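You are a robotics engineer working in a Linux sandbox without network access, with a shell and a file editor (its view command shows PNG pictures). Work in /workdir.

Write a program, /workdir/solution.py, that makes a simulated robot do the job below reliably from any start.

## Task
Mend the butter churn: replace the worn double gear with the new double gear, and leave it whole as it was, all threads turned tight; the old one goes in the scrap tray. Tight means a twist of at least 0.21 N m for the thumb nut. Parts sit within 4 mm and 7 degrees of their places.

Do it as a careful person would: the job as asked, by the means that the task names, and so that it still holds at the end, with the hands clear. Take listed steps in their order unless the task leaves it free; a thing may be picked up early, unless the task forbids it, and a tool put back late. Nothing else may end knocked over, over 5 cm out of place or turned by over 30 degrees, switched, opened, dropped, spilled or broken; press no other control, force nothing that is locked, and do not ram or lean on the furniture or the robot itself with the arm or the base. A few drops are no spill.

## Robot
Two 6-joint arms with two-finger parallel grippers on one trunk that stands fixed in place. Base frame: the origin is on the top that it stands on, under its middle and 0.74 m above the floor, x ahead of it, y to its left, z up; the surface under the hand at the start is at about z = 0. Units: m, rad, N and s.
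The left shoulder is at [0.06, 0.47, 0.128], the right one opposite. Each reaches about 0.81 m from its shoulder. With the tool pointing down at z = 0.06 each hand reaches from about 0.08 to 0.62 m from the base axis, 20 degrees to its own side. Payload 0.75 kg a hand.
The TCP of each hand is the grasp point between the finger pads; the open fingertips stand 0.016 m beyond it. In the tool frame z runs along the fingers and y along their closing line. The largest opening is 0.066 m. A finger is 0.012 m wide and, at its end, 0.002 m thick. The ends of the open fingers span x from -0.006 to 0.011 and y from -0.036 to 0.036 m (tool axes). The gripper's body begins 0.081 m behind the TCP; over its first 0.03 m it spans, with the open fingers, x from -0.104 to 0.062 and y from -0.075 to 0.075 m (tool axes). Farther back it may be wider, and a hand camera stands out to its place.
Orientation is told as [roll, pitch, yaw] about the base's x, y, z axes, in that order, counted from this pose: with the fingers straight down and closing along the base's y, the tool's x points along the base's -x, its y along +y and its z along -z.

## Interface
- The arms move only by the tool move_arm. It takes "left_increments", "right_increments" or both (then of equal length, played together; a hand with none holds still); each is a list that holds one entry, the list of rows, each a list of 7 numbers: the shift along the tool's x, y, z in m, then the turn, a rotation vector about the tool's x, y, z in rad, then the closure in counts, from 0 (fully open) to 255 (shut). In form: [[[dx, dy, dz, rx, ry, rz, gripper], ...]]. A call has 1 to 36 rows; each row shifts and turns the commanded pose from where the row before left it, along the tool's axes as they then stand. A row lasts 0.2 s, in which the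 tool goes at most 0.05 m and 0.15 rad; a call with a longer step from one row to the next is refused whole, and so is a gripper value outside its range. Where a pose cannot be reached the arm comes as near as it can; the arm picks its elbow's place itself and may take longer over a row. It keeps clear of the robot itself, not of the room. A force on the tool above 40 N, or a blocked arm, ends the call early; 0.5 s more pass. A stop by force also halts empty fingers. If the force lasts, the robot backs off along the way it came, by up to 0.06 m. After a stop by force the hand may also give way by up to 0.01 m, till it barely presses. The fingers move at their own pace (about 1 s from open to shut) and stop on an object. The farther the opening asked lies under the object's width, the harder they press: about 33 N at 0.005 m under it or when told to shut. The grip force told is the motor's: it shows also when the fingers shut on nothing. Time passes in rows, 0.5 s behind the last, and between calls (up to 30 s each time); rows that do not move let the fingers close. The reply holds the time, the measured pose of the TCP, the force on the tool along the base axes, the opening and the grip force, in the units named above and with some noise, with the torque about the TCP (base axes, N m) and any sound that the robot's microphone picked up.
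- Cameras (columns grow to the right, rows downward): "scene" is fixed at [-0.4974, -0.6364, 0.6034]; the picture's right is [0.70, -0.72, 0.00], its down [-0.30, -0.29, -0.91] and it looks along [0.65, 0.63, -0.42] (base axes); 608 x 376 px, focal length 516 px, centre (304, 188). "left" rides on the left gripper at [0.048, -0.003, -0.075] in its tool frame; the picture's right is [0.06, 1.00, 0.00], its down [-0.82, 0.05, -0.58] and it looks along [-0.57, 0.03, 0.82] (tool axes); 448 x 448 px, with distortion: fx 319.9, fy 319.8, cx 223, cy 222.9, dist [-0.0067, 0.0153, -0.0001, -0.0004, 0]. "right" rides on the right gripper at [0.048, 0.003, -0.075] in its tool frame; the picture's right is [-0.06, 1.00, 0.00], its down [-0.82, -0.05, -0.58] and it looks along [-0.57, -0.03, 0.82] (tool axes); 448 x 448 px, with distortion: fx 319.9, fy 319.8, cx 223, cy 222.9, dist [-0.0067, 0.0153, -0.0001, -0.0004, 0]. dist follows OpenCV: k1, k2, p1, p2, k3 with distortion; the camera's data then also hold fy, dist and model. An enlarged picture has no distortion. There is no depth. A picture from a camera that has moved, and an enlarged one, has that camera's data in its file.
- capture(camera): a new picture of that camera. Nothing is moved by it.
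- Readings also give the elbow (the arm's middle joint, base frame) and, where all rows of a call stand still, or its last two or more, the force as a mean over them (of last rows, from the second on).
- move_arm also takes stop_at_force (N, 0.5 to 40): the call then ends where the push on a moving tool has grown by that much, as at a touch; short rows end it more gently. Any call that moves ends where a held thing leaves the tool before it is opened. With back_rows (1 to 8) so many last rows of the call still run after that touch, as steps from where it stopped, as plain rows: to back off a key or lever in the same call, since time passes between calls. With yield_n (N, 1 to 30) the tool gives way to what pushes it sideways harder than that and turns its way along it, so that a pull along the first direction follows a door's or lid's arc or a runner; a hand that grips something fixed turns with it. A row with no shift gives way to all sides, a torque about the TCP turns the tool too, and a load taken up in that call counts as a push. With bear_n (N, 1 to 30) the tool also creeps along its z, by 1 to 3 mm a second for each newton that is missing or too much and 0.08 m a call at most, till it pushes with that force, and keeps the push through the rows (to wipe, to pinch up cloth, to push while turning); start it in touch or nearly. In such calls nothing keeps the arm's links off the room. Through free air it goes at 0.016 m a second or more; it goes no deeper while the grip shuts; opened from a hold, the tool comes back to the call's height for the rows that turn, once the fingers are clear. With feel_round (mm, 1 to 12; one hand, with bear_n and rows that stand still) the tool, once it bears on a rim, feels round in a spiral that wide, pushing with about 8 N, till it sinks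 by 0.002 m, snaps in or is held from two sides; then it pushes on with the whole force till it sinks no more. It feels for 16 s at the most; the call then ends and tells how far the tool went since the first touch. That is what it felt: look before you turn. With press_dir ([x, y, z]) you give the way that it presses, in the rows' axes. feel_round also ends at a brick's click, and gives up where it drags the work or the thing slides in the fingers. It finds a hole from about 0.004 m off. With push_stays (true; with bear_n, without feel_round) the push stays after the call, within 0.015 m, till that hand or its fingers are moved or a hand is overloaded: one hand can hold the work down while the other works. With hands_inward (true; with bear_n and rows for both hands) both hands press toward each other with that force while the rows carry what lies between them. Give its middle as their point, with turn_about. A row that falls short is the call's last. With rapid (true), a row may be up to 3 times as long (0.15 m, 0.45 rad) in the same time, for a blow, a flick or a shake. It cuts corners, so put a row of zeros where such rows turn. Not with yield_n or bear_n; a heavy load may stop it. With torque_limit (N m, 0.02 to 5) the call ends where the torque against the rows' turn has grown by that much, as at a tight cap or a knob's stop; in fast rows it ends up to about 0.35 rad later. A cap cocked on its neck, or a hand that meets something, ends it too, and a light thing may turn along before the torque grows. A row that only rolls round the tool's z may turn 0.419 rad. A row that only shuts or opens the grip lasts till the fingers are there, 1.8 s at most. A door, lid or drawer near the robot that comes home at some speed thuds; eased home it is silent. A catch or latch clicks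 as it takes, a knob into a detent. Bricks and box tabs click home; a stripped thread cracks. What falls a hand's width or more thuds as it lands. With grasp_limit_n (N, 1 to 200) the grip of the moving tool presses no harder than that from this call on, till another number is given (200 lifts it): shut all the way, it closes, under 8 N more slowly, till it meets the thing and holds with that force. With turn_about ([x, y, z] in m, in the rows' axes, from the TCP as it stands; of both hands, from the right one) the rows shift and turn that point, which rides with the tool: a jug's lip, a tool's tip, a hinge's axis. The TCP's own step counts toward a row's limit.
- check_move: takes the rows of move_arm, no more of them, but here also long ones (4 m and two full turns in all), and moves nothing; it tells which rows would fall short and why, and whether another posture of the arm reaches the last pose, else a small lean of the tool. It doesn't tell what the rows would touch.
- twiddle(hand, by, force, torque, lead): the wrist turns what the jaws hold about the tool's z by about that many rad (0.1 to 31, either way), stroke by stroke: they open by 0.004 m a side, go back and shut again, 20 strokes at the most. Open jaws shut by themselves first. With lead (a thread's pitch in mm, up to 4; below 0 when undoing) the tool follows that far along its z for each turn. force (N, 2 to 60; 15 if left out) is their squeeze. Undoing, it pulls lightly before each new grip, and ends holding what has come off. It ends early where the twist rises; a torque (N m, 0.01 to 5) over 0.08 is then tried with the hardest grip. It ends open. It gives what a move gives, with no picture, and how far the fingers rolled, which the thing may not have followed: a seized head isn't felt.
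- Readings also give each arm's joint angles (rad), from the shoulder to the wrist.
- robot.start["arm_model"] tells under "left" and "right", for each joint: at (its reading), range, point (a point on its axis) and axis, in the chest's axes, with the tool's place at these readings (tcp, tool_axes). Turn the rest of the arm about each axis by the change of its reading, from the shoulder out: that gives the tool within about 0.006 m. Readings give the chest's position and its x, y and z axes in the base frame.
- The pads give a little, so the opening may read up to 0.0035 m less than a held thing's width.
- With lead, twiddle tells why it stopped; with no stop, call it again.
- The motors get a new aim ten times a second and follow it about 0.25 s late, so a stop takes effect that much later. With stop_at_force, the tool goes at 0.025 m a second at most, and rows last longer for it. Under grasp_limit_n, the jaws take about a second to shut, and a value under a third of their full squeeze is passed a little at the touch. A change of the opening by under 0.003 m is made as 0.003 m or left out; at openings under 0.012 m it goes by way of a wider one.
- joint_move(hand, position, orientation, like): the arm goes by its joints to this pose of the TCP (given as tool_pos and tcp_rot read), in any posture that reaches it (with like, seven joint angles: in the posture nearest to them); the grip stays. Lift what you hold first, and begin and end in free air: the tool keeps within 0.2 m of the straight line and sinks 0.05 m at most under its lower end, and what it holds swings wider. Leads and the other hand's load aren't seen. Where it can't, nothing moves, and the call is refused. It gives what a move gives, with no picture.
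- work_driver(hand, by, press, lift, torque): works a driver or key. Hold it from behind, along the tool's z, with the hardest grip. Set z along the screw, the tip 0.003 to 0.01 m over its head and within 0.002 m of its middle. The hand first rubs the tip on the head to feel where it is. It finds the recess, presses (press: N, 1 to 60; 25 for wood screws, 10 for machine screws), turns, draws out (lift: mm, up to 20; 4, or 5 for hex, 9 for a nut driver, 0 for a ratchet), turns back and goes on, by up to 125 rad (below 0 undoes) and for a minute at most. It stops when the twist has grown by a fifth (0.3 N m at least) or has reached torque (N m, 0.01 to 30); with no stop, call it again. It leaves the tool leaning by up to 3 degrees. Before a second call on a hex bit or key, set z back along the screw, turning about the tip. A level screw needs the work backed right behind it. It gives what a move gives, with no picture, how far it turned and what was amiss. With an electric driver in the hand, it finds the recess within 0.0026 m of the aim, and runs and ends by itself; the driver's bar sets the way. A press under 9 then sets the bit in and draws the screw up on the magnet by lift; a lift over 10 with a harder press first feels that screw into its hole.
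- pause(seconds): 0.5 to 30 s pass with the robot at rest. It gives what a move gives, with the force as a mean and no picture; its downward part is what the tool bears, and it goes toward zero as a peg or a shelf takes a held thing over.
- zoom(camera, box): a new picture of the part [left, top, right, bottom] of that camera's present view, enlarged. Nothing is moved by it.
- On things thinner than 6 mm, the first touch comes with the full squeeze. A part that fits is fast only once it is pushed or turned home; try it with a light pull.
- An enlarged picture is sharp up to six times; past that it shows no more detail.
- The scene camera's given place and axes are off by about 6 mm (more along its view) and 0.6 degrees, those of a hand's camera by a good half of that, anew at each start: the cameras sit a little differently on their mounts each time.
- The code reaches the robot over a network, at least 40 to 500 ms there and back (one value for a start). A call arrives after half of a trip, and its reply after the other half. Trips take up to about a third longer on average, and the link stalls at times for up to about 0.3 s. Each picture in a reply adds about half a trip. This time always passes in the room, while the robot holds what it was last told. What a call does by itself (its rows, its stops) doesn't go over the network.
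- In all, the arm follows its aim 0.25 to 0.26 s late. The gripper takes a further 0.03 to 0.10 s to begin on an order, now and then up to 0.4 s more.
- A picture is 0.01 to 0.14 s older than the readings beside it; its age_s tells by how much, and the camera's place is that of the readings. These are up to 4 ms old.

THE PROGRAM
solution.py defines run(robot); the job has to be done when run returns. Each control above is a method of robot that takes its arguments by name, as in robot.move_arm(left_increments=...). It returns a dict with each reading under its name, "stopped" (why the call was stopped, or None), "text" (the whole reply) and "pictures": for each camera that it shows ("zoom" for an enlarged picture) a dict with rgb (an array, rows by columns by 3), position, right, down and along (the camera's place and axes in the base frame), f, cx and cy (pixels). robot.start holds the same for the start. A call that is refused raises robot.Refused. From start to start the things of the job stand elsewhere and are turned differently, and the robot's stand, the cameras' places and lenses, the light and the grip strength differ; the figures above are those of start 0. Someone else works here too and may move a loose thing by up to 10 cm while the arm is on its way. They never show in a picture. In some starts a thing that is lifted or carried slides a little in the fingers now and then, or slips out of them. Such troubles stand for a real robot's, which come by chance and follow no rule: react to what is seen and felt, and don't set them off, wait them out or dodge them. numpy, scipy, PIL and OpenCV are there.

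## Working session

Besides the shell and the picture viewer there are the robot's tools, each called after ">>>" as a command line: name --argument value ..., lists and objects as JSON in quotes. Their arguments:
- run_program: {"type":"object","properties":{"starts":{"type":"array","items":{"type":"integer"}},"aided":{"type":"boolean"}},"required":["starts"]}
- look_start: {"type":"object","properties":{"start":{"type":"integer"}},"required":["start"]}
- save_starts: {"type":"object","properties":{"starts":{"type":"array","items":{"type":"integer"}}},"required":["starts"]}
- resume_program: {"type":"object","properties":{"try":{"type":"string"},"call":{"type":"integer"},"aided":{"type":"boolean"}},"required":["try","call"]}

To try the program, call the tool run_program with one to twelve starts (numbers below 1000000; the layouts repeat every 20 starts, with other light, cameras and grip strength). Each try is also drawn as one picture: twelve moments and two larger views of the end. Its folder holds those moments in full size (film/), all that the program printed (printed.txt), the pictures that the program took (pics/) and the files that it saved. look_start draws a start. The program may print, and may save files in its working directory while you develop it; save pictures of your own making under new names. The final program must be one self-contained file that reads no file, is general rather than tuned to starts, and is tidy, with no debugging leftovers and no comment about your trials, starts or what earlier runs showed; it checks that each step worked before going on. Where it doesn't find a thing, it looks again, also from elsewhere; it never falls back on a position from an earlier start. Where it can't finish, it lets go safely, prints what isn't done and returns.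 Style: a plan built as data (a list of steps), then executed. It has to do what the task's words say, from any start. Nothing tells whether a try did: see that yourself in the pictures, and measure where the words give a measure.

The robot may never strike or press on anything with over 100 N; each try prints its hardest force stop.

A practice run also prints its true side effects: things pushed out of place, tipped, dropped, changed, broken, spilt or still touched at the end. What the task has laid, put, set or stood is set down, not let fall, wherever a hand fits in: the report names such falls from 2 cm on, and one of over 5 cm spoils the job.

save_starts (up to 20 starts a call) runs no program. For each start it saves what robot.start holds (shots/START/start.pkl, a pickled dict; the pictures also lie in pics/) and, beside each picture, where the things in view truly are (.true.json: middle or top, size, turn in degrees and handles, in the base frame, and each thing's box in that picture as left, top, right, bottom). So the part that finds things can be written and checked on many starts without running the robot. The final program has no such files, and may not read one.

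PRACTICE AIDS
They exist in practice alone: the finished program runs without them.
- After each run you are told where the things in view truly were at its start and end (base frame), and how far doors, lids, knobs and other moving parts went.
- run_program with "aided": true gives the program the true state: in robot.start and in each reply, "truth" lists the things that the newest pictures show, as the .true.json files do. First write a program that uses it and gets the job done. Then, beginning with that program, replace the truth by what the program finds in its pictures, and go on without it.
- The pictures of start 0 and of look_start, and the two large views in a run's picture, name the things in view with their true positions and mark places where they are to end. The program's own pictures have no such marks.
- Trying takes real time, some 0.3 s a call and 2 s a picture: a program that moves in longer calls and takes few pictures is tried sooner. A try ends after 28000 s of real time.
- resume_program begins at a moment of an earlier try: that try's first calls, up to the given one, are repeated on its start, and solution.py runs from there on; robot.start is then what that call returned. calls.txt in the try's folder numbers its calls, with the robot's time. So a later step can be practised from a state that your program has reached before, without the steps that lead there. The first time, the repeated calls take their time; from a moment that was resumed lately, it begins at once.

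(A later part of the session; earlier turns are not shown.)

View /workdir/pics/check_050.png

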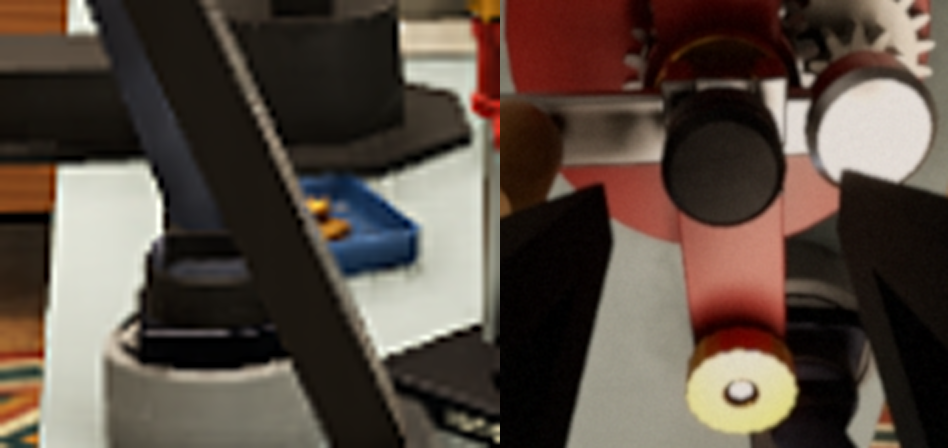

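```bash
cd /workdir && grep -n "^TWISTS" solution.py; cmp solution.py runs/050_start240/solution.py && echo "solution.py is the file that was tried"
```

```text
1829:TWISTS = (.3, .3, .27, .24)         # N m, asked for in turn in case the fingers slip
solution.py is the file that was tried
```

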